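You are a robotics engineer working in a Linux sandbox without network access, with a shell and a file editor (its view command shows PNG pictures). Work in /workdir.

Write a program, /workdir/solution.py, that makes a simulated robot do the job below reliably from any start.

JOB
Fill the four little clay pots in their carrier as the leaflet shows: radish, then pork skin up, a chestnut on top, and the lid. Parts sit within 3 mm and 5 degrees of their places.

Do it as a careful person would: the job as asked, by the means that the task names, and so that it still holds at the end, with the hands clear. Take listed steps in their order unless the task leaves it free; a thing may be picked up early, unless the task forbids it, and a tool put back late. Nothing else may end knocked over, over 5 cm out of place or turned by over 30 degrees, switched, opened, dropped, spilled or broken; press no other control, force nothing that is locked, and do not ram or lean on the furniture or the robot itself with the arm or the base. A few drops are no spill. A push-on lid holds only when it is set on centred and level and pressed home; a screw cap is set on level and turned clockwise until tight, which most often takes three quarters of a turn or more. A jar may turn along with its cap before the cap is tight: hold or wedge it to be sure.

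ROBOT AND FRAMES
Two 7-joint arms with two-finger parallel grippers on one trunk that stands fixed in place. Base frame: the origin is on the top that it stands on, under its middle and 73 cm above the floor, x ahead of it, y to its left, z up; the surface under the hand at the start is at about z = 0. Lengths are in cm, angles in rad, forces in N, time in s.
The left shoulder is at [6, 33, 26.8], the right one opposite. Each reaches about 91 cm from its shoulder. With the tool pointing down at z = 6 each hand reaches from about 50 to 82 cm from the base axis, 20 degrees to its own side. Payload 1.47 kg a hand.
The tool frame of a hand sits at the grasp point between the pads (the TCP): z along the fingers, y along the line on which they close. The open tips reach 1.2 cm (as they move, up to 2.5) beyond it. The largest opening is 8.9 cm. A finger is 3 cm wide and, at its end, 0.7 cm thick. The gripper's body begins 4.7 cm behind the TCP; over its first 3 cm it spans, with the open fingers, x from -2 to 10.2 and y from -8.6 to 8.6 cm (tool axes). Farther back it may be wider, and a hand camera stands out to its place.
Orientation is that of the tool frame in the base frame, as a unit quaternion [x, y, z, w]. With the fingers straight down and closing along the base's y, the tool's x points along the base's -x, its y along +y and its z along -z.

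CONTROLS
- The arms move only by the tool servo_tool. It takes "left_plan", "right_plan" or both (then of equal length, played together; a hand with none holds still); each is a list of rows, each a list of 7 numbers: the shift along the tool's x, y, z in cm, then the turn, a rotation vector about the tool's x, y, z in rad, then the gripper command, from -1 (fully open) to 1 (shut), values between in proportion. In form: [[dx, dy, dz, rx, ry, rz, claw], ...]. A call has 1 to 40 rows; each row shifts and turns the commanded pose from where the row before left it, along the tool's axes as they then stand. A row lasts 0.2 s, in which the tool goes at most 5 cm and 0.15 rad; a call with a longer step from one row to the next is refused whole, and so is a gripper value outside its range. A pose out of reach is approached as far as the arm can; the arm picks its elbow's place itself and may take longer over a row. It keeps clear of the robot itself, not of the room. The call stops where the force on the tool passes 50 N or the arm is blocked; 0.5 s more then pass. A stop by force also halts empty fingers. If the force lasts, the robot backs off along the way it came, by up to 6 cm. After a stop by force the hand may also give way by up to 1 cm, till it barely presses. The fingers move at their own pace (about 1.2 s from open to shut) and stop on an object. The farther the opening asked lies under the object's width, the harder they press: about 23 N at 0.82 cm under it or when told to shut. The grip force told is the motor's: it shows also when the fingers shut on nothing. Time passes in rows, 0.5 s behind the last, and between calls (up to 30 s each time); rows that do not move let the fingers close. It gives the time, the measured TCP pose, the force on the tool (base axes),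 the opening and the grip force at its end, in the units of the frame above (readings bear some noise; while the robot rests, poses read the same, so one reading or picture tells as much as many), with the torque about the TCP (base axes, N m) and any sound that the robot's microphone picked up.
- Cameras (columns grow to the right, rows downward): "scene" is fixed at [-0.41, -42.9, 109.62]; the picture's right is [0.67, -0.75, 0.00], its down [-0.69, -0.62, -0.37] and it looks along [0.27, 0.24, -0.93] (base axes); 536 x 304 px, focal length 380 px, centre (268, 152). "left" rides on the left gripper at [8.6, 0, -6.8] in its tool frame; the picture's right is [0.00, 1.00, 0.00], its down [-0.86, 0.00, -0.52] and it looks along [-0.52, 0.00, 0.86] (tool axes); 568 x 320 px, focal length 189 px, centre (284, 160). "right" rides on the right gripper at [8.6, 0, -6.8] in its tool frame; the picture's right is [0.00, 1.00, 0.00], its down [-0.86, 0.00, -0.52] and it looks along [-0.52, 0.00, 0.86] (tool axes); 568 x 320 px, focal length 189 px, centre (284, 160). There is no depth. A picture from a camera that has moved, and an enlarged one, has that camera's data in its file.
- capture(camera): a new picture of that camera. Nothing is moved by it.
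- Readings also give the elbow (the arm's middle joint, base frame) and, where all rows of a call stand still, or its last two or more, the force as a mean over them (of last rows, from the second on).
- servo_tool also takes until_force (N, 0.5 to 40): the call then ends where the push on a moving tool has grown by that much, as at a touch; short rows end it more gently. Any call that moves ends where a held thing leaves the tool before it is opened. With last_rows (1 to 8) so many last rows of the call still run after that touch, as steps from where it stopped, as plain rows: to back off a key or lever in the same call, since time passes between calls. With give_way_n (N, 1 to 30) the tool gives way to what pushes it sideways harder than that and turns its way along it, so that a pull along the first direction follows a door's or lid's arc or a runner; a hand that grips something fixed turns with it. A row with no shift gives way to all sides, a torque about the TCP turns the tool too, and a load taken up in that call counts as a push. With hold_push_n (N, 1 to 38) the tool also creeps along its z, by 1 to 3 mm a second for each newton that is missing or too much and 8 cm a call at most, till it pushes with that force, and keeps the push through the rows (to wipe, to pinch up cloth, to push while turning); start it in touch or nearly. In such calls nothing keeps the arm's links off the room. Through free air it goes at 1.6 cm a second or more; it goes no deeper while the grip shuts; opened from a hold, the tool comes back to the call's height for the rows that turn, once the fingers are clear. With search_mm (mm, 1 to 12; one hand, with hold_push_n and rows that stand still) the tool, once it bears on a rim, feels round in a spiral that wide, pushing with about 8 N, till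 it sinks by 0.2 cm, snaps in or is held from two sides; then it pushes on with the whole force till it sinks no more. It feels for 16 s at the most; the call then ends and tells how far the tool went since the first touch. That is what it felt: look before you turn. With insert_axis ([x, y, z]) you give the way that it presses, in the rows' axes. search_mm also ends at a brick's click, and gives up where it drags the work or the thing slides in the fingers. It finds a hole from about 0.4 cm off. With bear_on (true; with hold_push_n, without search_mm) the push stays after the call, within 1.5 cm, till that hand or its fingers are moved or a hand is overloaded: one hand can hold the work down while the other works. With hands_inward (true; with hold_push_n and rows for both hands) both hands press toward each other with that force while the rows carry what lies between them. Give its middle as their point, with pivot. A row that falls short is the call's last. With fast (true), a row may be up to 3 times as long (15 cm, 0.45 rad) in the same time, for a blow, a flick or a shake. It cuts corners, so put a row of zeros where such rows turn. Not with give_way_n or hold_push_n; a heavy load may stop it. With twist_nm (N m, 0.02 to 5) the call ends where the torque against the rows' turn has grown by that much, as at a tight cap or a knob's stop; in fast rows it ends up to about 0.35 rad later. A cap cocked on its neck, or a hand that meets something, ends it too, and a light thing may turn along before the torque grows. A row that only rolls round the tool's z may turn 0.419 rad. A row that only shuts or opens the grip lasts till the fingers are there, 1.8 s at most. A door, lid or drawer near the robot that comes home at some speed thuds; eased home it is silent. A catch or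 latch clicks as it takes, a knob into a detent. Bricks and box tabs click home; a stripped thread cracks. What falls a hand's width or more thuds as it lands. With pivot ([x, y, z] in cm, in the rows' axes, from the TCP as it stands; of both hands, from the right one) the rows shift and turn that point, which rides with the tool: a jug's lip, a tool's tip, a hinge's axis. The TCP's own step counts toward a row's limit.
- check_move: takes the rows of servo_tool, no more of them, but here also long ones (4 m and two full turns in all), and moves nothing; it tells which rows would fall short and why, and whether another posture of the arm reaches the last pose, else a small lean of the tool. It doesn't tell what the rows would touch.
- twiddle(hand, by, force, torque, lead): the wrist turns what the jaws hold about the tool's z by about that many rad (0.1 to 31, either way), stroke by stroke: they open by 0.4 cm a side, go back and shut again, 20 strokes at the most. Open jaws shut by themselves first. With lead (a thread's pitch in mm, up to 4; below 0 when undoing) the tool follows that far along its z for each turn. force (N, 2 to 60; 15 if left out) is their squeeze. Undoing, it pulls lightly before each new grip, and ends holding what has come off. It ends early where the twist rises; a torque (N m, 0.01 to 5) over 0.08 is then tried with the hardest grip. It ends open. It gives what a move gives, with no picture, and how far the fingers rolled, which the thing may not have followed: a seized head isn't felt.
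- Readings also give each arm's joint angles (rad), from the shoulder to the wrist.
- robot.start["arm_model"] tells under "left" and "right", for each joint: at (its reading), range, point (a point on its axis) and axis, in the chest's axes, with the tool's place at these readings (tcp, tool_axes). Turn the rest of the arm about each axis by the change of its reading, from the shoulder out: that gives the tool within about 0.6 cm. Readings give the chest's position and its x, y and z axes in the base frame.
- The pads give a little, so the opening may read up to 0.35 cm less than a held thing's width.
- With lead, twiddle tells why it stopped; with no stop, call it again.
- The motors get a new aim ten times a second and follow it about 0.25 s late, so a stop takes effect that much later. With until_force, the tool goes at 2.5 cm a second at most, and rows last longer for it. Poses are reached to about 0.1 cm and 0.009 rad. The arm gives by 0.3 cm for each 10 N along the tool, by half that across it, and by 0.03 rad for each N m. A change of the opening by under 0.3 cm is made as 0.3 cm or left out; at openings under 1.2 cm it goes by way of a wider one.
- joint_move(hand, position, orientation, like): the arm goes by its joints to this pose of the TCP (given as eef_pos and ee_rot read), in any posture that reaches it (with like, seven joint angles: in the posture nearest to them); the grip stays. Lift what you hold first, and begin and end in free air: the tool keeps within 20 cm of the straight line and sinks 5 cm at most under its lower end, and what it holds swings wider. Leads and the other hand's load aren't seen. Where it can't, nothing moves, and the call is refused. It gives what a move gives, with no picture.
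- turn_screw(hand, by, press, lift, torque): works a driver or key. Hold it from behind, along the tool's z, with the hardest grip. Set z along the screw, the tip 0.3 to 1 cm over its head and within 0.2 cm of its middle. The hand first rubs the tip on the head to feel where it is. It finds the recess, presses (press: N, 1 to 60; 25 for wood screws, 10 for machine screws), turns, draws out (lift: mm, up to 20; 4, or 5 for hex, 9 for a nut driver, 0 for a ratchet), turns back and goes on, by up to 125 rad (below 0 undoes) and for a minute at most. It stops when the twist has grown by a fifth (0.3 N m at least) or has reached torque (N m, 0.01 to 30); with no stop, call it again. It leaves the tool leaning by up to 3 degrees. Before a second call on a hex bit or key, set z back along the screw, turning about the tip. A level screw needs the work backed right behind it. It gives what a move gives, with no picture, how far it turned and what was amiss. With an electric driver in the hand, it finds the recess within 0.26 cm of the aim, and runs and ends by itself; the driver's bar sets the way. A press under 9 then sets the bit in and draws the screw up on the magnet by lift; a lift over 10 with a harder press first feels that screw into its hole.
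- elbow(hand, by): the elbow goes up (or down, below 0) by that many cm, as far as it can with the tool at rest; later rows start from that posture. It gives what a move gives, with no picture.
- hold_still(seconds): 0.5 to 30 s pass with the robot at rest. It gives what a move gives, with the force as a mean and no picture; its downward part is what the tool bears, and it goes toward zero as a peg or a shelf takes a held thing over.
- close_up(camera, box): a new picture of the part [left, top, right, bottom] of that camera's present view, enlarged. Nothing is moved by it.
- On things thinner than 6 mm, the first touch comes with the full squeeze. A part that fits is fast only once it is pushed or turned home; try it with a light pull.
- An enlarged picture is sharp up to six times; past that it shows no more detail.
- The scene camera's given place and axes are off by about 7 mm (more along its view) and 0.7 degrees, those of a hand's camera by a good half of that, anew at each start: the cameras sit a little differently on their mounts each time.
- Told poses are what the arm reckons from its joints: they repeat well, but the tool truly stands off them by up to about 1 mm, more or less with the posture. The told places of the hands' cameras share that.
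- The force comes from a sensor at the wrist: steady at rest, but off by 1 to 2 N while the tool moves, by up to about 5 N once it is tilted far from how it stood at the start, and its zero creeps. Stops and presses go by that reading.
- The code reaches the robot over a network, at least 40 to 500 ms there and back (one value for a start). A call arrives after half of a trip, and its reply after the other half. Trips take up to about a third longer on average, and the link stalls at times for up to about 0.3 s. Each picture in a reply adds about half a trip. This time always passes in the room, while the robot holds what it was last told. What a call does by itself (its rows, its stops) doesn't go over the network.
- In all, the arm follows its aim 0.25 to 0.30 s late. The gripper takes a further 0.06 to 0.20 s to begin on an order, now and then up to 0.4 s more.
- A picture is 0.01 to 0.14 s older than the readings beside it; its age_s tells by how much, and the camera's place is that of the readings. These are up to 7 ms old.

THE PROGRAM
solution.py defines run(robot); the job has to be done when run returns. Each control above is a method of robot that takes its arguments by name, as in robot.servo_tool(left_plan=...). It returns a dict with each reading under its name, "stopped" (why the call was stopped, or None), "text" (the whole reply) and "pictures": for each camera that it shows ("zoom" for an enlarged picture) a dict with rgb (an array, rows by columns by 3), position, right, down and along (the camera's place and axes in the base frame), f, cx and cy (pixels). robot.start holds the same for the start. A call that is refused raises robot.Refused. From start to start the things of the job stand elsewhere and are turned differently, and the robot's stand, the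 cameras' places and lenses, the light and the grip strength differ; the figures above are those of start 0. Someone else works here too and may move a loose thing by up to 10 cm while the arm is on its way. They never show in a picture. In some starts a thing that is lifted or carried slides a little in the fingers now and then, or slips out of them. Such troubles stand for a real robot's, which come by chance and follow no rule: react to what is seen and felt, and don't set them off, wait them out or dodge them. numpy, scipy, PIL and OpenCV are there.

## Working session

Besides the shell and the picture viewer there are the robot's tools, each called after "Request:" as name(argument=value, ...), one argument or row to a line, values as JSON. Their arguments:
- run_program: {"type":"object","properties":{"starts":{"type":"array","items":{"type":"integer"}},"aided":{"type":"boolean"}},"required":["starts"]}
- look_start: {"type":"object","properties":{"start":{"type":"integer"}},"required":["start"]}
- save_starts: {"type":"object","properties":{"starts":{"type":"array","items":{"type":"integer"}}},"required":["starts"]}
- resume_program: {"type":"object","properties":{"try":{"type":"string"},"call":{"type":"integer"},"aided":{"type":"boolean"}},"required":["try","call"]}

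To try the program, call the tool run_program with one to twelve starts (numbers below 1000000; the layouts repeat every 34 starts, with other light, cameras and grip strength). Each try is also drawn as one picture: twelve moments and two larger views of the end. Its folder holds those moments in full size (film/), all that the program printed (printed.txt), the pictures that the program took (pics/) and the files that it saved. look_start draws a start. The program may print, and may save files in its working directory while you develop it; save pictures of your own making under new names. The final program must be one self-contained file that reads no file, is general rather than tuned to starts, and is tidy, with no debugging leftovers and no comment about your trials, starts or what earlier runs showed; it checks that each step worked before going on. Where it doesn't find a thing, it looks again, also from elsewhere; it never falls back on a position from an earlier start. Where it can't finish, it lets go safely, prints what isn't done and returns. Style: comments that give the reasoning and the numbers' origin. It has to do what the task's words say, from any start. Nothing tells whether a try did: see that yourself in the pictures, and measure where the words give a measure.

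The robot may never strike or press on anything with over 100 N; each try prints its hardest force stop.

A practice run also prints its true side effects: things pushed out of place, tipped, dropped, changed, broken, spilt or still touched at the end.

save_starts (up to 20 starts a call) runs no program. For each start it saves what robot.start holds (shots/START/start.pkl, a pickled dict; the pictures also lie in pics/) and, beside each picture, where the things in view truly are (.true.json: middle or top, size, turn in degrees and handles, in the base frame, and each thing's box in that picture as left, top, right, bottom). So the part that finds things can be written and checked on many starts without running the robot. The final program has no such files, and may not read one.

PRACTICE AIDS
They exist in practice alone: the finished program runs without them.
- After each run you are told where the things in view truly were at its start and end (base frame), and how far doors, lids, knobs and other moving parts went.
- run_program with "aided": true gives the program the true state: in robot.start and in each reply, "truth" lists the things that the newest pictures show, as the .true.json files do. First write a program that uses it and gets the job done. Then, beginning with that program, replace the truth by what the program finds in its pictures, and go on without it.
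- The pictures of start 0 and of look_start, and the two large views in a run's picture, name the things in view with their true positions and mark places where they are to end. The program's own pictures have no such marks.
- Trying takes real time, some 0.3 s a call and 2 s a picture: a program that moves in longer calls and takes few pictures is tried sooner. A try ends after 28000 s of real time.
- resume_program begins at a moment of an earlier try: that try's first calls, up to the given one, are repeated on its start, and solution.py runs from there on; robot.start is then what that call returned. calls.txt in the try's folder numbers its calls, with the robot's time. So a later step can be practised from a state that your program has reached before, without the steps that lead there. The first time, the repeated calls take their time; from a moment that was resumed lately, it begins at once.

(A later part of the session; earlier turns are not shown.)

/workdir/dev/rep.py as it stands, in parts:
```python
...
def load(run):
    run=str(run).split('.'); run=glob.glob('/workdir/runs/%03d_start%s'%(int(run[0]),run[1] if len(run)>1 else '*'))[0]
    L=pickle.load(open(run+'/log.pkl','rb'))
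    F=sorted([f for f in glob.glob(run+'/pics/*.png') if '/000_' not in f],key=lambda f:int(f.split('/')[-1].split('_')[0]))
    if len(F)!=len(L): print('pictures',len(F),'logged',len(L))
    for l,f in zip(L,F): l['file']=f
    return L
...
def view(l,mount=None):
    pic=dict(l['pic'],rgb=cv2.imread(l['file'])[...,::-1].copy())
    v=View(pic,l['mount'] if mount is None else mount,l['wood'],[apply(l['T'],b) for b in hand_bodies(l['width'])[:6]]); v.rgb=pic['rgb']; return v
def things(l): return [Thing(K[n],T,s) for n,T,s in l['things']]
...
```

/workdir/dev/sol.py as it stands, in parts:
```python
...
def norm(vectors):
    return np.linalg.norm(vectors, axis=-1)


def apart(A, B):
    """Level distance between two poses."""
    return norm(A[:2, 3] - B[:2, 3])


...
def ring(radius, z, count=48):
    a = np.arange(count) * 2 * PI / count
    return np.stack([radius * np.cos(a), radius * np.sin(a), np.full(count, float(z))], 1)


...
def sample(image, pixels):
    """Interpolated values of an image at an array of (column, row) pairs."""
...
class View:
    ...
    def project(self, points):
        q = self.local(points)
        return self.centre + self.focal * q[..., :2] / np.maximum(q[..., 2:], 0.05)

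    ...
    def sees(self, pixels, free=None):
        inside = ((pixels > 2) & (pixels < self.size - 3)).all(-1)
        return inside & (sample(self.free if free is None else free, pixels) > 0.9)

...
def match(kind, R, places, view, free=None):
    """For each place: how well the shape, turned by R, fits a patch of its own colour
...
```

```bash
cd /workdir; cat dev/debug.py dev/rep.py dev/mkresume.py dev/exp_drag.py dev/exp_go.py dev/st.py dev/tr.py dev/ed.py; ls runs; cat dev/layouts.txt | head -50
```

```text
# ================= dev only
import pickle as _pk, time as _time
_LOG = []; _REAL = {}; _TRUTH = {}
_snap = Arm.snap
class _Spy:
    def __init__(s, r): s._r = r; s.start = r.start; s.Refused = r.Refused; s.n = 0; s.last = None; s.time = 0
    def __getattr__(s, name):
        f = getattr(s._r, name)
        def call(**kw):
            s.n += 1; t0 = _time.time(); r = f(**kw); _REAL[name] = _REAL.get(name, 0) + _time.time() - t0; s.last = r; s.time = r.get('time_s', s.time)
            if name == 'check_move' and 'every row is in reach' not in r['text']: print('   CHECK', s.n, r['text'][:260].replace('\n', ' '))
            if name == 'servo_tool' and ('ound' in r['text']): print('   SOUND', s.n, [l for l in r['text'].split('\n') if 'ound' in l])
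            return r
        return call
def _snap2(self, point=None, radius=None):
    v = _snap(self, point, radius); r = self.robot.last
    pic = list(r['pictures'].values())[0]
    v.n = self.robot.n; print('   pic', v.n, 'elbow', np.round(self.elbow)) if self.elbow[2] < 42 else 0; v.truth = r.get('truth')
    _LOG.append(dict(n=v.n, side=self.side, pic={k: pic[k] for k in pic if k != 'rgb'}, T=self.T, width=self.width, mount=self.mount, wood=self.wood,
                     point=point, truth=v.truth, things=[(t.kind.name, t.T.copy(), t.score) for t in _JOB[0].things()],
                     load=self.load and (self.load.kind.name, self.load.T), leaflet=_JOB[0].leaflet, stacks=[len(s) for s in _JOB[0].stacks]))
    return v
Arm.snap = _snap2
_JOB = []
_init = Job.__init__
def _init2(self, robot):
    _init(self, robot); _JOB[:] = [self]
Job.__init__ = _init2
def show(t): return '%s(%.2f,%.2f,%.2f|%.0f t%.0f s%.2f)' % (t.kind.name, *t.T[:3, 3], np.degrees(yaw_of(t.T)), np.degrees(tilt_of(t.T)), t.score)
_run = run
def run(robot):
    t0 = _time.time()
    import sys, io
    out = sys.stdout; buf = open('log.txt', 'w'); sys.stdout = buf
    try: _run(_Spy(robot))
    except Exception:
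        import traceback; traceback.print_exc(file=buf)
    finally:
        buf.write('real %s cpu %.0f\n' % ({k: round(v) for k, v in _REAL.items()}, _time.process_time()))
        sys.stdout = out; buf.close(); _pk.dump(_LOG, open('log.pkl', 'wb'))
        L = open('log.txt').read().strip().split('\n')
        print(L[-2][:150], '| real %.0f s' % (_time.time() - t0))
import sys,pickle,glob,numpy as np,cv2
sys.path.insert(0,'/workdir/dev')
from sol import *
def load(run):
    run=str(run).split('.'); run=glob.glob('/workdir/runs/%03d_start%s'%(int(run[0]),run[1] if len(run)>1 else '*'))[0]
    L=pickle.load(open(run+'/log.pkl','rb'))
    F=sorted([f for f in glob.glob(run+'/pics/*.png') if '/000_' not in f],key=lambda f:int(f.split('/')[-1].split('_')[0]))
    if len(F)!=len(L): print('pictures',len(F),'logged',len(L))
    for l,f in zip(L,F): l['file']=f
    return L
K={k.name:k for k in STEPS+[CARRIER]}
def view(l,mount=None):
    pic=dict(l['pic'],rgb=cv2.imread(l['file'])[...,::-1].copy())
    v=View(pic,l['mount'] if mount is None else mount,l['wood'],[apply(l['T'],b) for b in hand_bodies(l['width'])[:6]]); v.rgb=pic['rgb']; return v
def things(l): return [Thing(K[n],T,s) for n,T,s in l['things']]
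def draw(v,ts,im=None,col=(0,255,0),mask=True,free=None):
    if im is None:
        im=v.rgb[...,::-1].copy()
        if mask: im[cv2.morphologyEx(v.free,cv2.MORPH_GRADIENT,np.ones((2,2)))>0]=(255,128,0)
    for t in ts:
        if v.local(t.middle)[2]<1: continue
        p,n,i=outline(t.kind,t.T,v,v.free if free is None else free)
        if len(p)==0: continue
        for u in v.project(apply(t.T,p)): cv2.circle(im,(int(round(u[0])),int(round(u[1]))),int(v.focal>200),col,-1)
    return im
def tile(ims,cols,sc=1):
    ims=[cv2.resize(i,None,fx=sc,fy=sc,interpolation=cv2.INTER_AREA) for i in ims]
    while len(ims)%cols: ims.append(ims[0]*0)
    cv2.imwrite('/workdir/dev/img/t.png',np.vstack([np.hstack(ims[i:i+cols]) for i in range(0,len(ims),cols)]))
def show(t): return '%s(%.2f,%.2f,%.2f|%.0f t%.0f s%.2f)' % (t.kind.name, *t.T[:3, 3], np.degrees(yaw_of(t.T)), np.degrees(tilt_of(t.T)), t.score)
class Fake:
    class Refused(Exception): pass
    def __init__(s,start): s.start=pickle.load(open('/workdir/shots/%d/start.pkl'%(start%34),'rb')); s.n=0; s.time=0
def job_at(run,n,L=None):
    L=L or load(run); l=min(L,key=lambda l:abs(l['n']-n)); job=Job(Fake(int(str(run).split('.')[1])))
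    ts=things(l); job.carrier=ts.pop(0); job.stacks=[[ts.pop(0) for _ in range(c)] for c in l['stacks']]; job.loose=ts; job.leaflet=l['leaflet']
    arm=job.arm=job.arms[l['side']]; arm.T=arm.aim=l['T']; arm.width=l['width']; arm.roll=arm.twist(arm.T); arm.mount,arm.wood=l['mount'],l['wood']
    if l['load']: arm.load=Thing(K[l['load'][0]],l['load'][1])
    return job,l
if __name__=='__main__':
    # rep.py run cols scale n1 n2 ... : pictures with the model as it stood at the next picture
    L=load(sys.argv[1]); ims=[]
    for n in sys.argv[4:]:
        i=min(range(len(L)),key=lambda i:abs(L[i]['n']-int(n))); l=L[i]; v=view(l); nx=L[min(i+2,len(L)-1)]
        ts=things(nx)
        if l['load']: ts.append(Thing(K[l['load'][0]],l['T']@l['load'][1]))
        im=draw(v,ts); cv2.putText(im,str(l['n']),(3,16),0,0.6,(0,255,255),2); ims.append(im)
    tile(ims,int(sys.argv[2]),float(sys.argv[3]))
# mkresume.py RUN.START CALL exp.py  -> solution.py that restores the job's state and runs experiment(job) (or the normal loop)
import sys,pickle,base64,subprocess,zlib
sys.path.insert(0,'/workdir/dev')
from rep import *
run,call=sys.argv[1],int(sys.argv[2])
L=load(run); start=int(run.split('.')[1])
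nxt=next((l for l in L if l['n']>call),L[-1])
S=pickle.load(open('/workdir/shots/%d/start.pkl'%(start%34),'rb'))
keep={k:v for k,v in S.items() if k not in('pictures','truth','text')}
keep['pictures']={s:dict(S['pictures'][s],rgb=np.zeros((8,8,3),np.uint8)) for s in('left','right')}
def plain(x):
    if isinstance(x,dict): return {k:plain(v) for k,v in x.items()}
    if isinstance(x,(list,tuple)): return [plain(v) for v in x]
    if isinstance(x,(np.ndarray,np.generic)): return x.tolist()
    return x
st=dict(start=keep,things=nxt['things'],stacks=nxt['stacks'],leaflet=nxt['leaflet'],side=nxt['side'],
  mounts={l['side']:(l['mount'],l['wood']) for l in L if l['n']<=nxt['n']},call=call)
src='''
_STATE = %r
def _restore(robot):
    st = _STATE; now = robot.start; robot.start = st['start']; robot.n = st['call']
    for p in robot.start['pictures'].values(): p['rgb'] = np.array(p['rgb'], np.uint8)
    job = Job(robot); robot.start = now
    r = robot._r.hold_still(seconds=0.5); robot.n += 1
    for side, arm in job.arms.items():
        arm.read(r); arm.opening = 8.9 if arm.width > 8.5 else arm.width
        if side in st['mounts']: arm.mount, arm.wood = map(np.array, st['mounts'][side])
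    K = {k.name: k for k in STEPS + [CARRIER]}
    ts = [Thing(K[n], np.array(T), s) for n, T, s in st['things']]
    job.carrier = ts.pop(0)
    job.stacks = [[ts.pop(0) for _ in range(c)] for c in st['stacks']]
    job.loose = ts; job.leaflet = tuple(st['leaflet']); job.arm = job.arms[st['side']]
    return job
def run(robot):
    experiment(_restore(robot))
'''%plain(st)
open('/workdir/dev/_res.py','w').write(src+open(sys.argv[3]).read())
subprocess.run(['/workdir/dev/build.sh','dev','/workdir/dev/_res.py'])
print('state of picture',nxt['n'],nxt['stacks'],nxt['side'])
def experiment(job):
    arm = job.arm; robot = job.robot
    def see(recess):
        stack = job.stacks[recess]; guess = stack[-1]; kind = guess.kind
        views = job.look(Thing(POT, raised(stack[0].T, 2)), FROM_ABOVE, spare=0)
        job.measure_pot(recess, views)
        thing = refit(guess, views, job.masks(views, guess), (1, 1, 1.5, 0.004, 0.004, 0.3))
        eye, top = views[0].camera[:3, 3], apply(thing.T, (0, 0, kind.height))
        thing.T[:3, 3] += (top - eye) * (kind.seat - thing.T[2, 3]) / (top - eye)[2]
        print('  seen', show(thing), 'moved', np.round((thing.T - guess.T)[:2, 3], 2), 'turned %.1f' % np.degrees(wrap(yaw_of(thing.T) - yaw_of(guess.T))))
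        stack[-1] = thing
    def drag(recess, d, a, mode):
        thing = job.stacks[recess][-1]; kind = thing.kind
        T = pose(apply(thing.T, (0, 0, kind.height + 2.45)), pointing(heading_of(arm.aim)))
        arm.opening = 0
        arm.travel([raised(T, 10.5 - T[2, 3] + 1)], job.terrain()); arm.jaws(0)
        arm.feel(raised(T, 0.5), 0.5, 3)
        t = arm.feel(raised(T, -0.4), 0.08, 2)
        print('drag', kind.name, d, a, mode, 'touch', t, np.round(arm.T[:3, 3] - T[:3, 3], 2), robot.last['right_force'])
        s = arm.aim
        poses = [pose(s[:3, 3] + np.r_[d, 0] * k / 6, about_z(np.radians(a) * k / 6) @ s[:3, :3]) for k in (0, 0, 0, 1, 2, 3, 4, 5, 6, 6, 6)]
        if mode == 'hold': arm.play(poses, hold_push_n=4)
        else: arm.play([raised(p, -mode) for p in poses])
        print('   end', np.round(arm.T[:3, 3] - s[:3, 3], 2), robot.last['right_force'], robot.last['text'][-200:].replace('\n', ' ') if mode == 'hold' else '')
        arm.straight(raised(arm.aim, 11 - arm.aim[2, 3]))
        see(recess)
    r = next(i for i, s in enumerate(job.stacks) if len(s) == 2); p = next(i for i, s in enumerate(job.stacks) if len(s) == 3)
    see(r)
    drag(r, (0.4, 0), 0, 'hold'); drag(r, (-0.4, 0.3), 0, 0.05); drag(r, (0, -0.3), 0, 0.12)
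    see(p)
    drag(p, (0.4, 0), 0, 'hold'); drag(p, (-0.4, 0.3), 10, 'hold'); drag(p, (0, -0.3), -10, 0.1)
    # tip a pork over twice
    guess = job.choose(PORK); thing = job.examine(guess)
    spot = job.carrier.T[:3, 3] + (8, 20, 0); middle = thing.middle; h = yaw_of(thing.T)
    job.loose = [t for t in job.loose if t is not thing and norm(t.T[:2, 3] - spot[:2]) > 15]
    h = min((h + k * PI / 2 for k in range(4)), key=lambda h: abs(wrap(h - PI / 2)))
    for k in range(2):
        R = pointing(h, -0.85); T = pose(middle + (0, 0, 0.5) - 2.0 * R[:, 2], R)
        arm.opening = 4.6; print(arm.travel([raised(T, 6)], job.terrain()) is not None); arm.jaws(4.6)
        print('touch', arm.feel(T, 0.5, 3), arm.grasp(PORK), arm.width, arm.grip)
        arm.straight(raised(T, 10))
        R = pointing(h, 0.55); T = pose(spot + (0, 0, 2.6) - 2.0 * R[:, 2], R)
        print(arm.travel([raised(T, 5)], job.terrain()) is not None)
        print('touch', arm.feel(raised(T, -0.8), 0.2, 3), np.round(arm.T[:3, 3] - T[:3, 3], 2)); arm.jaws(4.6)
        arm.straight(raised(arm.aim, 6))
        g = Thing(PORK, pose(spot + (0, 0, 0.3)))
        job.look(g, FROM_ABOVE, ASLANT, spare=2)
        for hd in (heading_of(arm.aim) + 1.5, heading_of(arm.aim) - 1.5):
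            if arm.travel(job.camera_poses(g.middle, ASLANT, 15, [hd]), job.terrain()) is not None: arm.snap(g.middle, 4.5)
        xs = [x for x in robot.last['truth'] if 'pork' in x['name'] and norm(np.array(x['centre']) - spot) < 6]; print(xs)
        middle = np.array(xs[0]['centre'])
    print('end')
def experiment(job):
    robot = job.robot; setbacks = 0
    while job.next_kind() and setbacks < 4:
        try:
            print("==", job.next_kind().name, robot.n, robot.time)
            job.place_next()
        except Setback as setback:
            print("SETBACK", robot.n, setback)
            setbacks += 1
            if job.arm.load: break
    job.park()
    print("done", [len(s) for s in job.stacks], "setbacks", setbacks, "time", robot.time)
# final truth of each part against its place, over all pictures of a run
import sys,glob; sys.path.insert(0,'/workdir/dev')
from rep import *
N={'little clay pot':POT,'radish round':RADISH,'braised pork square':PORK,'glazed chestnut':CHESTNUT,'little clay lid':LID}
def final(run):
    L=load(run); last={}; car=None
    for l in L:
        for x in l['truth'] or []:
            if x['name']=='bamboo carrier': car=x
        for x in l['truth'] or []:
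            k=N.get(x['name'])
            if k and car:
                C=pose((*car['centre'][:2],0),about_z(np.radians(car['yaw']))); p=apply(inverse(C),x['centre'])
                d=norm(RECESSES[:,:2]-p[:2]); r=d.argmin()
                if d[r]<1.5 and abs(p[2]-k.seat-k.height/2)<0.9: last[k.name,r]=(d[r],np.degrees(wrap(np.radians(x['yaw']-car['yaw']),k.period or 1e-9)),x['tilt'])
    return last
if __name__=='__main__':
  for f in sorted(glob.glob('/workdir/runs/%03d_start*'%int(sys.argv[1])),key=lambda f:int(f.split('start')[1])):
    s=f.split('start')[1]; F=final(sys.argv[1]+'.'+s); out=[]
    for k in STEPS:
        v=np.array([F[k.name,r] for r in range(4) if (k.name,r) in F])
        out.append('%s %d %.2f %.0f t%.0f'%(k.name[:4],len(v),*abs(v).max(0)) if len(v) else k.name[:4]+' 0')
    print(s,' | '.join(out))
# truth of job parts at each picture where it changed
import sys; sys.path.insert(0,'/workdir/dev')
from rep import *
L=load(sys.argv[1]); lo=int(sys.argv[2]) if len(sys.argv)>2 else 0; hi=int(sys.argv[3]) if len(sys.argv)>3 else 1e9
seen=set()
N={'little clay pot':'pot','radish round':'radish','braised pork square':'pork','glazed chestnut':'nut','little clay lid':'lid','bamboo carrier':'carrier'}
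for l in L:
    out=[]
    for x in l['truth'] or []:
        key=(x['name'],tuple(x['centre']),x['yaw'],x['tilt'])
        if key not in seen and (x['name'] in N or 'dish' in x['name'] or 'tray' in x['name']):
            seen.add(key); out.append('%s(%g,%g,%g|%g t%g)'%(N.get(x['name'],x['name']),*x['centre'],x['yaw'],x['tilt']))
    if out and lo<=l['n']<=hi: print(l['n'],'*' if l['load'] else '',*out)
def sub(f,a,b,n=1):
    f='/workdir/dev/src/'+f; s=open(f).read(); assert a in s,(f,a); open(f,'w').write(s.replace(a,b) if n==0 else s.replace(a,b,n))
def between(f,a,b,new):
    f='/workdir/dev/src/'+f; s=open(f).read(); i=s.index(a); j=s.index(b,i) if b else len(s); open(f,'w').write(s[:i]+new+s[j:])
002_start1
004_start0
005_start0
006_start0
007_start0
008_start0
009_start0
010_start0
011_start0
012_start0
013_start15
014_start1
015_start0
016_start1
017_start1
018_start1
019_start1
019_start2
020_start2
021_start2
022_start10
022_start11
022_start12
022_start13
022_start14
022_start3
022_start4
022_start5
022_start6
022_start7
022_start8
022_start9
023_start3
0 L [38.75, -5.57, 30.79] R [6.85, -73.05, 27.07] cam [ -0. -43. 110.] 379.7 188.6 188.6 (320, 568, 3)
     bamboo carrier (30.2,-19.1,1|-93) {(21.2, 21.2, 2.0)}
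     braised pork squ (49,-22.6,1.8|-86) (49,-29.2,1.8|-96) (49,-35.8,1.8|-88) {(3.4, 3.4, 2.6)}
     glazed chestnut (26.3,-60.3,1.4|-95) (32.2,-60.9,1.4|-45) (38.2,-61.3,1.4|5) {(2.9, 2.8, 1.9)}
     little clay lid (27.1,-36.8,1.9|-88) (16.8,-37.2,1.9|-93) (39.1,-36.1,1.9|-89) {(8.0, 8.0, 3.7)}
     little clay pot (18.1,0.3,3.1|-44) (13.6,15.4,3.1|54) (37.3,0.1,3.1|10) {(9.4, 7.9, 6.2)}
     radish round (48,13.3,1.3|-90) (48,6.1,1.3|-90) (48,-1.1,1.3|-90) {(4.2, 4.2, 1.5)}
1 L [50.46, 2.04, 34.1] R [45.6, -45.01, 24.15] cam [ -30. -150.   98.] 417.6 188.6 188.6 (320, 568, 3)
     bamboo carrier (28.2,-9.5,1|-93) {(21.2, 21.2, 2.0)}
     braised pork squ (47.2,-11.1,1.8|-85) (47.3,-17.7,1.8|-95) (47.4,-24.3,1.8|-87) {(3.4, 3.4, 2.6)}
     glazed chestnut (23.9,-53.5,1.4|-91) (29.8,-53.7,1.4|-41) (35.8,-53.7,1.4|9) {(2.9, 2.8, 1.9)}
     little clay lid (20.6,-27.7,1.9|-87) (25.2,-40,1.9|-11) (36.9,-27,1.9|-87) {(8.0, 8.0, 3.7)}
     little clay pot (24.6,23.6,3.1|-164) (37.2,9.3,3.1|-1) (37.3,20,3.1|11) {(9.4, 7.9, 6.2)}
     radish round (48,23.3,1.3|-90) (48,16.1,1.3|-90) (48,8.9,1.3|-90) {(4.2, 4.2, 1.5)}
2 L [45.53, -8.32, 29.77] R [36.05, -49.45, 35.02] cam [ -42. -118.   85.] 417.6 188.6 188.6 (320, 568, 3)
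     bamboo carrier (30.8,-21,1|-95) {(21.2, 21.2, 2.0)}
     braised pork squ (49.3,-19.6,1.8|-86) (49.3,-26.2,1.8|-96) (49.3,-32.8,1.8|-88) {(3.4, 3.4, 2.6)}
     glazed chestnut (25.9,-59.6,1.4|-90) (31.9,-59.7,1.4|-40) (37.8,-59.6,1.4|10) {(2.9, 2.8, 1.9)}
     little clay lid (21.5,-41.3,1.9|-95) (34.8,-69.2,1.9|-16) (36.5,-38.4,1.9|-89) {(8.0, 8.0, 3.7)}
     little clay pot (18.8,-1.4,3.1|20) (12.5,16.5,3.1|138) (33.6,-2.3,3.1|-6) {(9.4, 7.9, 6.2)}
     radish round (48,13.3,1.3|-90) (48,6.1,1.3|-90) (48,-1.1,1.3|-90) {(4.2, 4.2, 1.5)}
3 L [39.05, -3.09, 30.36] R [32.19, -49.65, 30.99] cam [-12.  23.  92.] 333.0 188.6 188.6 (320, 568, 3)
     bamboo carrier (28.7,-21,1|-86) {(21.2, 21.2, 2.0)}
     braised pork squ (48.3,-20.7,1.8|-89) (47.9,-27.3,1.8|-99) (47.5,-33.9,1.8|-91) {(3.4, 3.4, 2.6)}
     glazed chestnut (23.4,-62.6,1.4|-91) (29.3,-62.8,1.4|-41) (35.3,-62.8,1.4|9) {(2.9, 2.8, 1.9)}
     little clay lid (31.3,-50.5,1.9|106) (33.3,-38.5,1.9|-80) {(8.0, 8.0, 3.7)}
     little clay pot (23.3,-1,3.1|14) (15.7,14.3,3.1|75) (36.2,-1.9,3.1|-6) (35,12.1,3.1|6) {(9.4, 7.9, 6.2)}
     radish round (48,13.3,1.3|-90) (48,6.1,1.3|-90) (48,-1.1,1.3|-90) {(4.2, 4.2, 1.5)}
4 L [46.28, -0.28, 34.54] R [43.46, -47.03, 25.08] cam [ -17. -110.   88.] 417.6 188.6 188.6 (320, 568, 3)
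     bamboo carrier (31.1,-9.8,1|-89) {(21.2, 21.2, 2.0)}
     braised pork squ (48.6,-10.4,1.8|-90) (48.2,-16.9,1.8|-100) (47.7,-23.5,1.8|-92) {(3.4, 3.4, 2.6)}
     glazed chestnut (28.6,-54.5,1.4|-89) (34.6,-54.5,1.4|-39) (40.5,-54.3,1.4|11) {(2.9, 2.8, 1.9)}
     little clay lid (17.9,-32.8,1.9|-84) (29.1,-42,1.9|-94) (34.9,-26.7,1.9|-83) {(8.0, 8.0, 3.7)}
     little clay pot (21.9,8,3.1|-12) (35,13.7,3.1|-6) (34.8,27.6,3.1|145) {(9.4, 7.9, 6.2)}
     radish round (48,23.3,1.3|-90) (48,16.1,1.3|-90) (48,8.9,1.3|-90) {(4.2, 4.2, 1.5)}
5 L [45.92, -5.76, 25.25] R [6.85, -73.02, 32.09] cam [-10.  -2.  78.] 195.0 188.6 188.6 (320, 568, 3)
     bamboo carrier (23.8,-14.5,1|-84) {(21.2, 21.2, 2.0)}
     braised pork squ (43.8,-16.1,1.8|-87) (43.6,-22.7,1.8|-97) (43.4,-29.3,1.8|-89) {(3.4, 3.4, 2.6)}
     glazed chestnut (20.4,-57.5,1.4|-98) (26.3,-58.4,1.4|-48) (32.2,-59.1,1.4|2) {(2.9, 2.8, 1.9)}
     little clay lid (20.1,-33.9,1.9|-76) (19.5,-47.4,1.9|-94) (33.8,-32.5,1.9|-95) {(8.0, 8.0, 3.7)}
     little clay pot (16.2,6.3,3.1|-14) (4.2,17.7,3.1|-92) (31.1,3.6,3.1|1) {(9.4, 7.9, 6.2)}
     radish round (43,18.3,1.3|-90) (43,11.1,1.3|-90) (43,3.9,1.3|-90) {(4.2, 4.2, 1.5)}
6 L [38.75, -5.15, 31.62] R [36.62, -52.57, 33.23] cam [ -9. -89.  73.] 331.4 188.6 188.6 (320, 568, 3)
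     bamboo carrier (32.3,-20,1|-90) {(21.2, 21.2, 2.0)}
     braised pork squ (49.3,-19.6,1.8|-86) (49.3,-26.2,1.8|-96) (49.3,-32.8,1.8|-88) {(3.4, 3.4, 2.6)}
     glazed chestnut (33,-60.5,1.4|-107) (38.7,-62.2,1.4|-57) (44.4,-63.9,1.4|-7) {(2.9, 2.8, 1.9)}
     little clay lid (20.6,-36.9,1.9|-103) (8.7,-48.8,1.9|-25) (32.1,-37.5,1.9|-75) {(8.0, 8.0, 3.7)}
     little clay pot (22.7,-0.1,3.1|-33) (22.6,15.5,3.1|137) (36.1,-0.1,3.1|-8) {(9.4, 7.9, 6.2)}
     radish round (48,13.3,1.3|-90) (48,6.1,1.3|-90) (48,-1.1,1.3|-90) {(4.2, 4.2, 1.5)}
7 L [43.65, 30.78, 28.9] R [43.99, -14.4, 27.51] cam [ 8. 86. 66.] 349.5 188.6 188.6 (320, 568, 3)
```

View /workdir/dev/img/t.png

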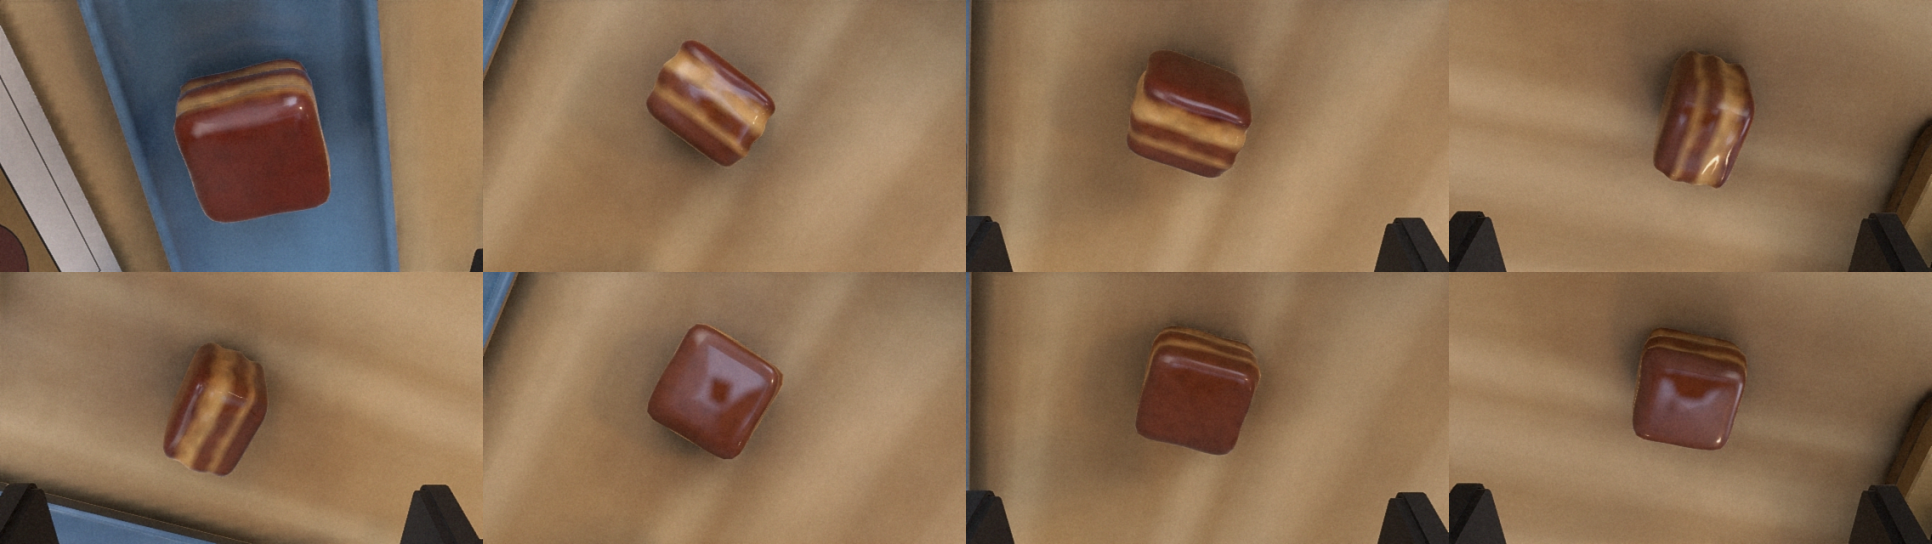

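```bash
cd /workdir; sed -i 's/for l,f in zip(L,F): l/for l,f in zip(L,F[-len(L):]): l/' dev/rep.py
grep -h "^mount" runs/022_start*/log.txt | awk '{$1="";print}' | sed 's/\[[^]]*\]//' | cut -c1-60 | paste - - ; grep -B6 -A3 "SETBACK" runs/022_start5/log.txt | head -24 | cut -c1-330; grep -h -B2 "slip at" runs/02[012]_start*/log.txt | grep -v held | cut -c1-150
```

```text
 left  [ 29.56 -18.99] -87.97000665870836 0.9520876112251883	 right  [ 29.59 -18.87] -87.93368052063421 0.970390309555854
 left  [ 29.6 -10.12] -83.51613883768677 0.9541095890410959	 right  [ 29.66 -10.24] -83.59742189455515 0.958734525447042
 left  [29.77 -9.54] -83.58252892251967 0.9780068728522336	 right  [29.84 -9.49] -83.64120570660896 0.9646194926568759
 left  [32.18 -9.98] -90.05697244028869 0.9777177582714383	 right  [32.29 -9.99] -90.005813903182 0.9945615227736234
 left  [ 31.26 -19.9 ] -89.36891700836583 0.9753424657534246	 right  [ 31.19 -19.93] -89.36988341528256 0.988178025034770
 left  [ 28.6 -21.02] -86.18550204282384 0.9843217450579413	 right  [ 28.67 -20.98] -86.16589296175697 0.991059147180192
 left  [31.12 -9.85] -89.10791013755235 0.9781843771991555	 right  [31.03 -9.93] -89.27590035288542 0.9877966101694915
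 left  [ 23.75 -14.62] -84.05716698621532 0.9892689470154259	 right  [ 23.7 -14.53] -83.99138883991412 0.986648865153538
 left  [ 32.14 -20.05] -90.05709694228577 0.9626297577854671	 right  [ 32.26 -20.06] -89.94933660046486 0.964807436918990
 left  [27.54 11.21] -92.71279919917879 0.9838383838383838	 right  [27.62 11.12] -92.68148448584598 0.9686727122835944
 left  [ 31.9 -18.79] -88.68948390977025 0.9555256064690026	 right  [ 31.76 -18.78] -88.7190573960136 0.990358126721763
 left  [ 31.91 -11.61] -89.70427657304221 0.9918088737201365	 right  [ 31.83 -11.66] -89.62630393111802 0.997995991983967
== pot 62 82.3
examine pot(31.00,3.61,0.00|-84 t0 s0.80) pot(31.15,3.60,0.03|1 t0 s0.85)
gripped pot 7.89 27.4 at [31.09  3.56  5.59]
held pot shift [ 0.11  0.03 -0.16] turn [ 0.2  0.6 -0.1] score 0.70
held pot shift [0.06 0.01 0.07] turn [-0.1  0.3  0. ] score 0.76
touch True [-0.05 -0.01  0.05]
SETBACK 86 the left arm did not get there (None)
== pot 86 121.6
examine pot(16.50,6.11,0.00|-84 t0 s0.70) pot(16.19,6.21,0.05|-14 t0 s0.88)
gripped pot 7.89 27.1 at [16.2   6.21  5.61]
held pot shift [ 0.11  0.02 -0.12] turn [ 0.   0.7 -0.1] score 0.71
held pot shift [0.11 0.02 0.01] turn [-0.   0.3  0.1] score 0.76
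touch True [0.07 0.02 0.06]
placed pot(29.48,-19.23,1.10|-84 t0 s0.88) off [0.09 0.05 0.1 ] yaw -0.3
== pot 114 156.8
examine pot(31.50,17.11,0.00|-84 t0 s0.88) pot(31.50,17.11,0.00|-84 t0 s0.00)
SETBACK 124 the pot is not where it seemed to be
== pot 124 166.8
examine pot(4.00,17.61,0.00|-84 t0 s0.69) pot(4.20,17.57,0.02|-92 t0 s0.82)
gripped pot 7.89 27.4 at [ 4.14 17.64  5.62]
--
held pot shift [ 0.15 -0.01 -0.11] turn [-0.   0.8 -0.1] score 0.73
held pot shift [ 0.02  0.02 -0.02] turn [ 0.1  0.1 -0. ] score 0.75
touch True [-0.01  0.01  0.02]
gripped radish 4.19 3.8 at [47.88 23.27  3.63]
slip at [47.5 21.8  2.4] 3.99 0.1 22 [37.4 -4.8 11.1] time_s: 345.4 left_eef_pos: [47.54, 21.75, 4.79] left_ee_rot: [-0.692, 0.722, 0.0, 0.001] left_f
--
gripped chestnut 2.79 3.1 at [ 31.39 -62.51   3.29]
slip at [ 36.4 -14.8   9. ] 2.75 3.3 26 [ 36.3 -14.8  10.8] time_s: 598.2 left_eef_pos: [14.58, 58.64, 30.0] left_ee_rot: [0.966, 0.26, 0.003, 0.001] 
--
gripped pot 7.88 23.0 at [37.09 -0.93  5.62]
slip at [34.8 -7.1  6.3] 2.0 4.5 20 [ 26.7 -24.1   8.3] time_s: 126.3 left_eef_pos: [34.81, -7.16, 8.81] left_ee_rot: [0.956, -0.292, 0.003, -0.008] l
```

```bash
cd /workdir; python3 - <<'E'
import cv2,numpy as np
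ims=[cv2.imread('shots/%d/pics/000_scene.png'%s) for s in (1,2,7,9,20,27)]
ims=[cv2.resize(i,(600,340)) for i in ims]
cv2.imwrite('dev/img/t.png',np.vstack([np.hstack(ims[:3]),np.hstack(ims[3:])]))
E
```

```text
(no output)
```

View /workdir/dev/img/t.png

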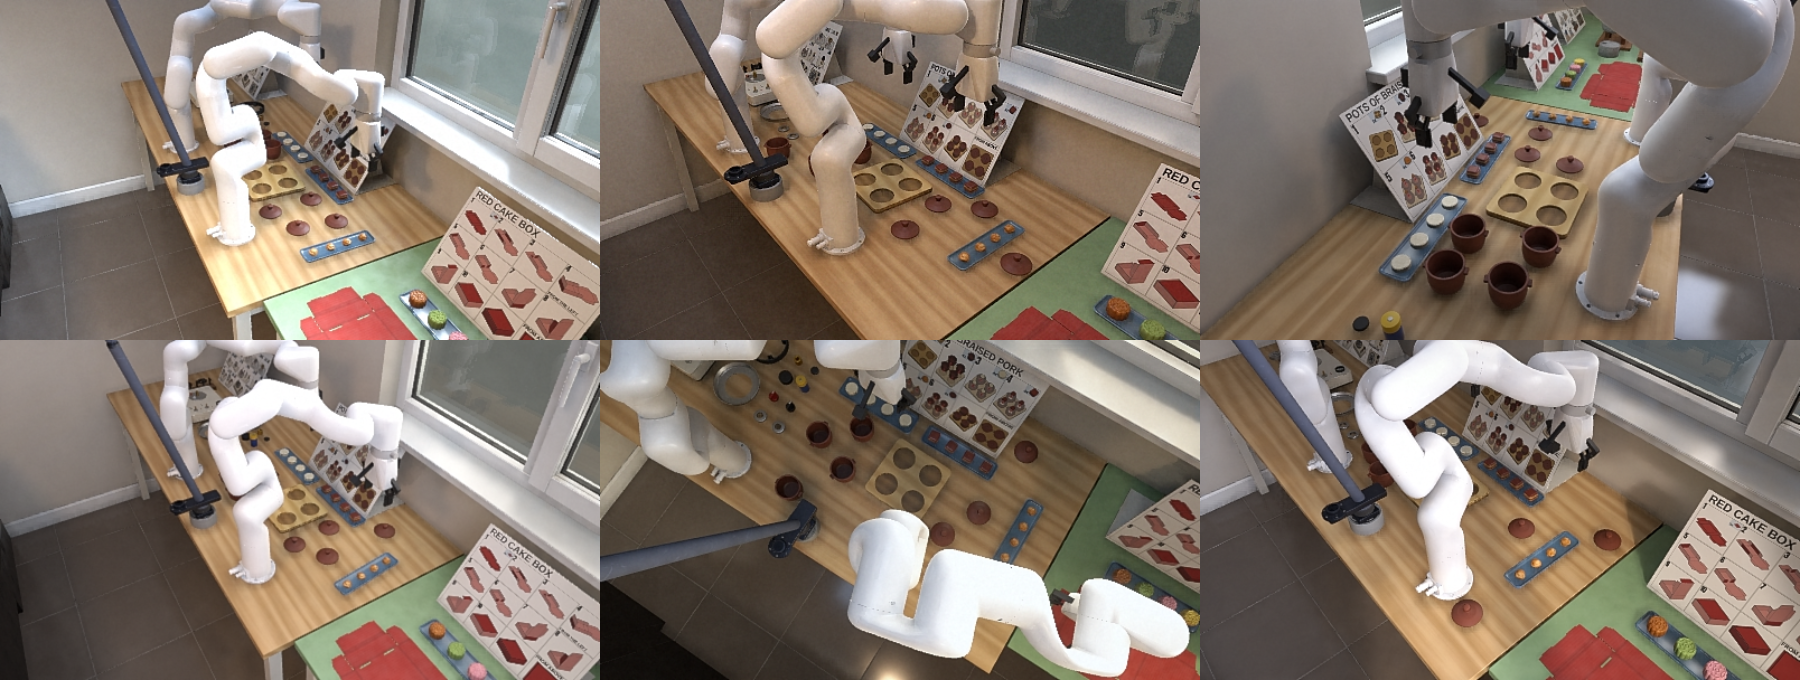

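```bash
cd /workdir; cat > /tmp/s1.py <<'E'
import sys,re,glob; sys.path.insert(0,'/workdir/dev')
from rep import *
import collections
P=collections.defaultdict(list)
for f in glob.glob('runs/022_start*/log.txt'):
    for line in open(f):
        m=re.match(r'(placed|raw) (\w+)\(([-\d.]+),([-\d.]+),([-\d.]+)\|(\S+) t(\S+) s([\d.]+)\)',line)
        if m: P[m[1],m[2]].append([float(m[5]),float(m[7]),float(m[8])])
        m=re.match(r'pot pot\S+ \S+ \S+ pot\(([-\d.]+),([-\d.]+),([-\d.]+)\|(\S+) t(\S+) s([\d.]+)\)',line)
        if m: P['measure','pot'].append([float(m[3]),float(m[5]),float(m[6])])
for k,v in sorted(P.items()):
    v=np.array(v); print(k,len(v),'z',np.round(np.percentile(v[:,0],[0,5,50,95,100]),2),'tilt',np.percentile(v[:,1],[50,95,100]),'score',np.round(np.percentile(v[:,2],[0,5,50]),2))
N={'little clay pot':'pot','radish round':'radish','braised pork square':'pork','glazed chestnut':'chestnut','little clay lid':'lid'}
R=collections.defaultdict(list)
for s in range(3,15):
    L=load('22.%d'%s); real=collections.defaultdict(list)
    for l in L:
        for x in l['truth'] or []:
            if x['name'] in N: real[N[x['name']]].append(x['centre'][:2])
    seen=set()
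    for i,l in enumerate(L[:-1]):
        if l['point'] is not None or l['leaflet'] is None: continue
        ts=things(L[i+1]); car=ts[0]; v=None
        for t in ts[1+sum(L[i+1]['stacks']):]:
            key=(t.kind.name,tuple(np.round(t.T[:2,3],2)))
            if key in seen: continue
            v=v or view(l); px=v.project(t.T[:3,3]*(1,1,0)+ring(2.7,0.5,8))
            if not v.sees(px).all(): continue
            seen.add(key); ok=len(real[t.kind.name]) and norm(np.array(real[t.kind.name])-t.T[:2,3]).min()<2
            R[t.kind.name,bool(ok)].append([t.score,sample(v.colours['tray'],px).mean(),apart(t.T,car.T)])
for k,v in sorted(R.items()):
    v=np.array(v); print(k,len(v),'score',np.round(np.percentile(v[:,0],[0,10,50,90,100]),2),'tray',np.round(np.percentile(v[:,1],[0,10,50,90,100]),2),'dist',np.round(np.percentile(v[:,2],[0,10,50,100])))
E
python3 /tmp/s1.py; grep -n "^ *86\b" runs/022_start5/calls.txt | cut -c1-400; grep -i -h "left the\|leaves\|slip" runs/022_start*/calls.txt | cut -c1-250 | head -3
```

```text
('measure', 'pot') 165 z [1.02 1.03 1.08 1.12 1.19] tilt [0. 1. 2.] score [0.13 0.82 0.92]
('placed', 'chestnut') 38 z [5.7 5.7 5.7 5.7 5.7] tilt [0. 0. 0.] score [0.89 0.91 0.94]
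('placed', 'lid') 32 z [6.56 6.57 6.62 6.66 6.67] tilt [1. 1. 1.] score [0.77 0.78 0.82]
('placed', 'pork') 40 z [3.1 3.1 3.1 3.1 3.1] tilt [0. 0. 0.] score [0.79 0.8  0.84]
('placed', 'pot') 47 z [0.93 1.02 1.07 1.1  1.13] tilt [0. 1. 2.] score [0.28 0.79 0.86]
('placed', 'radish') 40 z [1.6 1.6 1.6 1.6 1.6] tilt [0. 0. 0.] score [0.74 0.75 1.  ]
('raw', 'chestnut') 38 z [5.77 5.81 5.89 5.97 5.98] tilt [0. 0. 0.] score [0.89 0.91 0.94]
('raw', 'pork') 40 z [2.09 2.91 3.16 3.24 3.26] tilt [0. 0. 0.] score [0.79 0.8  0.84]
('raw', 'radish') 40 z [-0.06 -0.04  0.04  0.88  0.94] tilt [0. 0. 0.] score [0.74 0.75 1.  ]
('chestnut', False) 139 score [0.4  0.42 0.72 0.97 1.  ] tray [0.   0.   0.02 0.25 1.  ] dist [ 5. 43. 53. 63.]
('chestnut', True) 38 score [0.7  0.77 0.85 0.9  0.94] tray [0.   0.91 1.   1.   1.  ] dist [17. 42. 44. 47.]
('lid', False) 39 score [0.41 0.42 0.7  0.86 0.9 ] tray [0.   0.   0.   0.   0.48] dist [ 9. 24. 41. 65.]
('lid', True) 43 score [0.64 0.68 0.78 0.86 0.93] tray [0. 0. 0. 0. 0.] dist [15. 18. 21. 38.]
('pork', False) 50 score [0.41 0.44 0.61 0.89 0.94] tray [0.   0.   0.   0.71 0.99] dist [15. 20. 34. 60.]
('pork', True) 49 score [0.58 0.77 0.87 0.95 0.97] tray [0.45 0.57 0.74 0.85 0.87] dist [16. 18. 20. 27.]
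('pot', False) 17 score [0.43 0.54 0.78 0.89 0.9 ] tray [0.   0.   0.   0.11 0.38] dist [19. 25. 36. 64.]
('pot', True) 45 score [0.7  0.74 0.8  0.85 0.89] tray [0. 0. 0. 0. 0.] dist [ 8. 19. 22. 38.]
('radish', False) 16 score [0.4  0.41 0.75 0.85 0.87] tray [0.   0.   0.93 1.   1.  ] dist [19. 20. 23. 60.]
('radish', True) 41 score [0.42 0.8  0.88 0.93 0.96] tray [0.5  0.72 0.87 0.98 1.  ] dist [21. 25. 31. 40.]
86:86 121.6 s servo_tool
```

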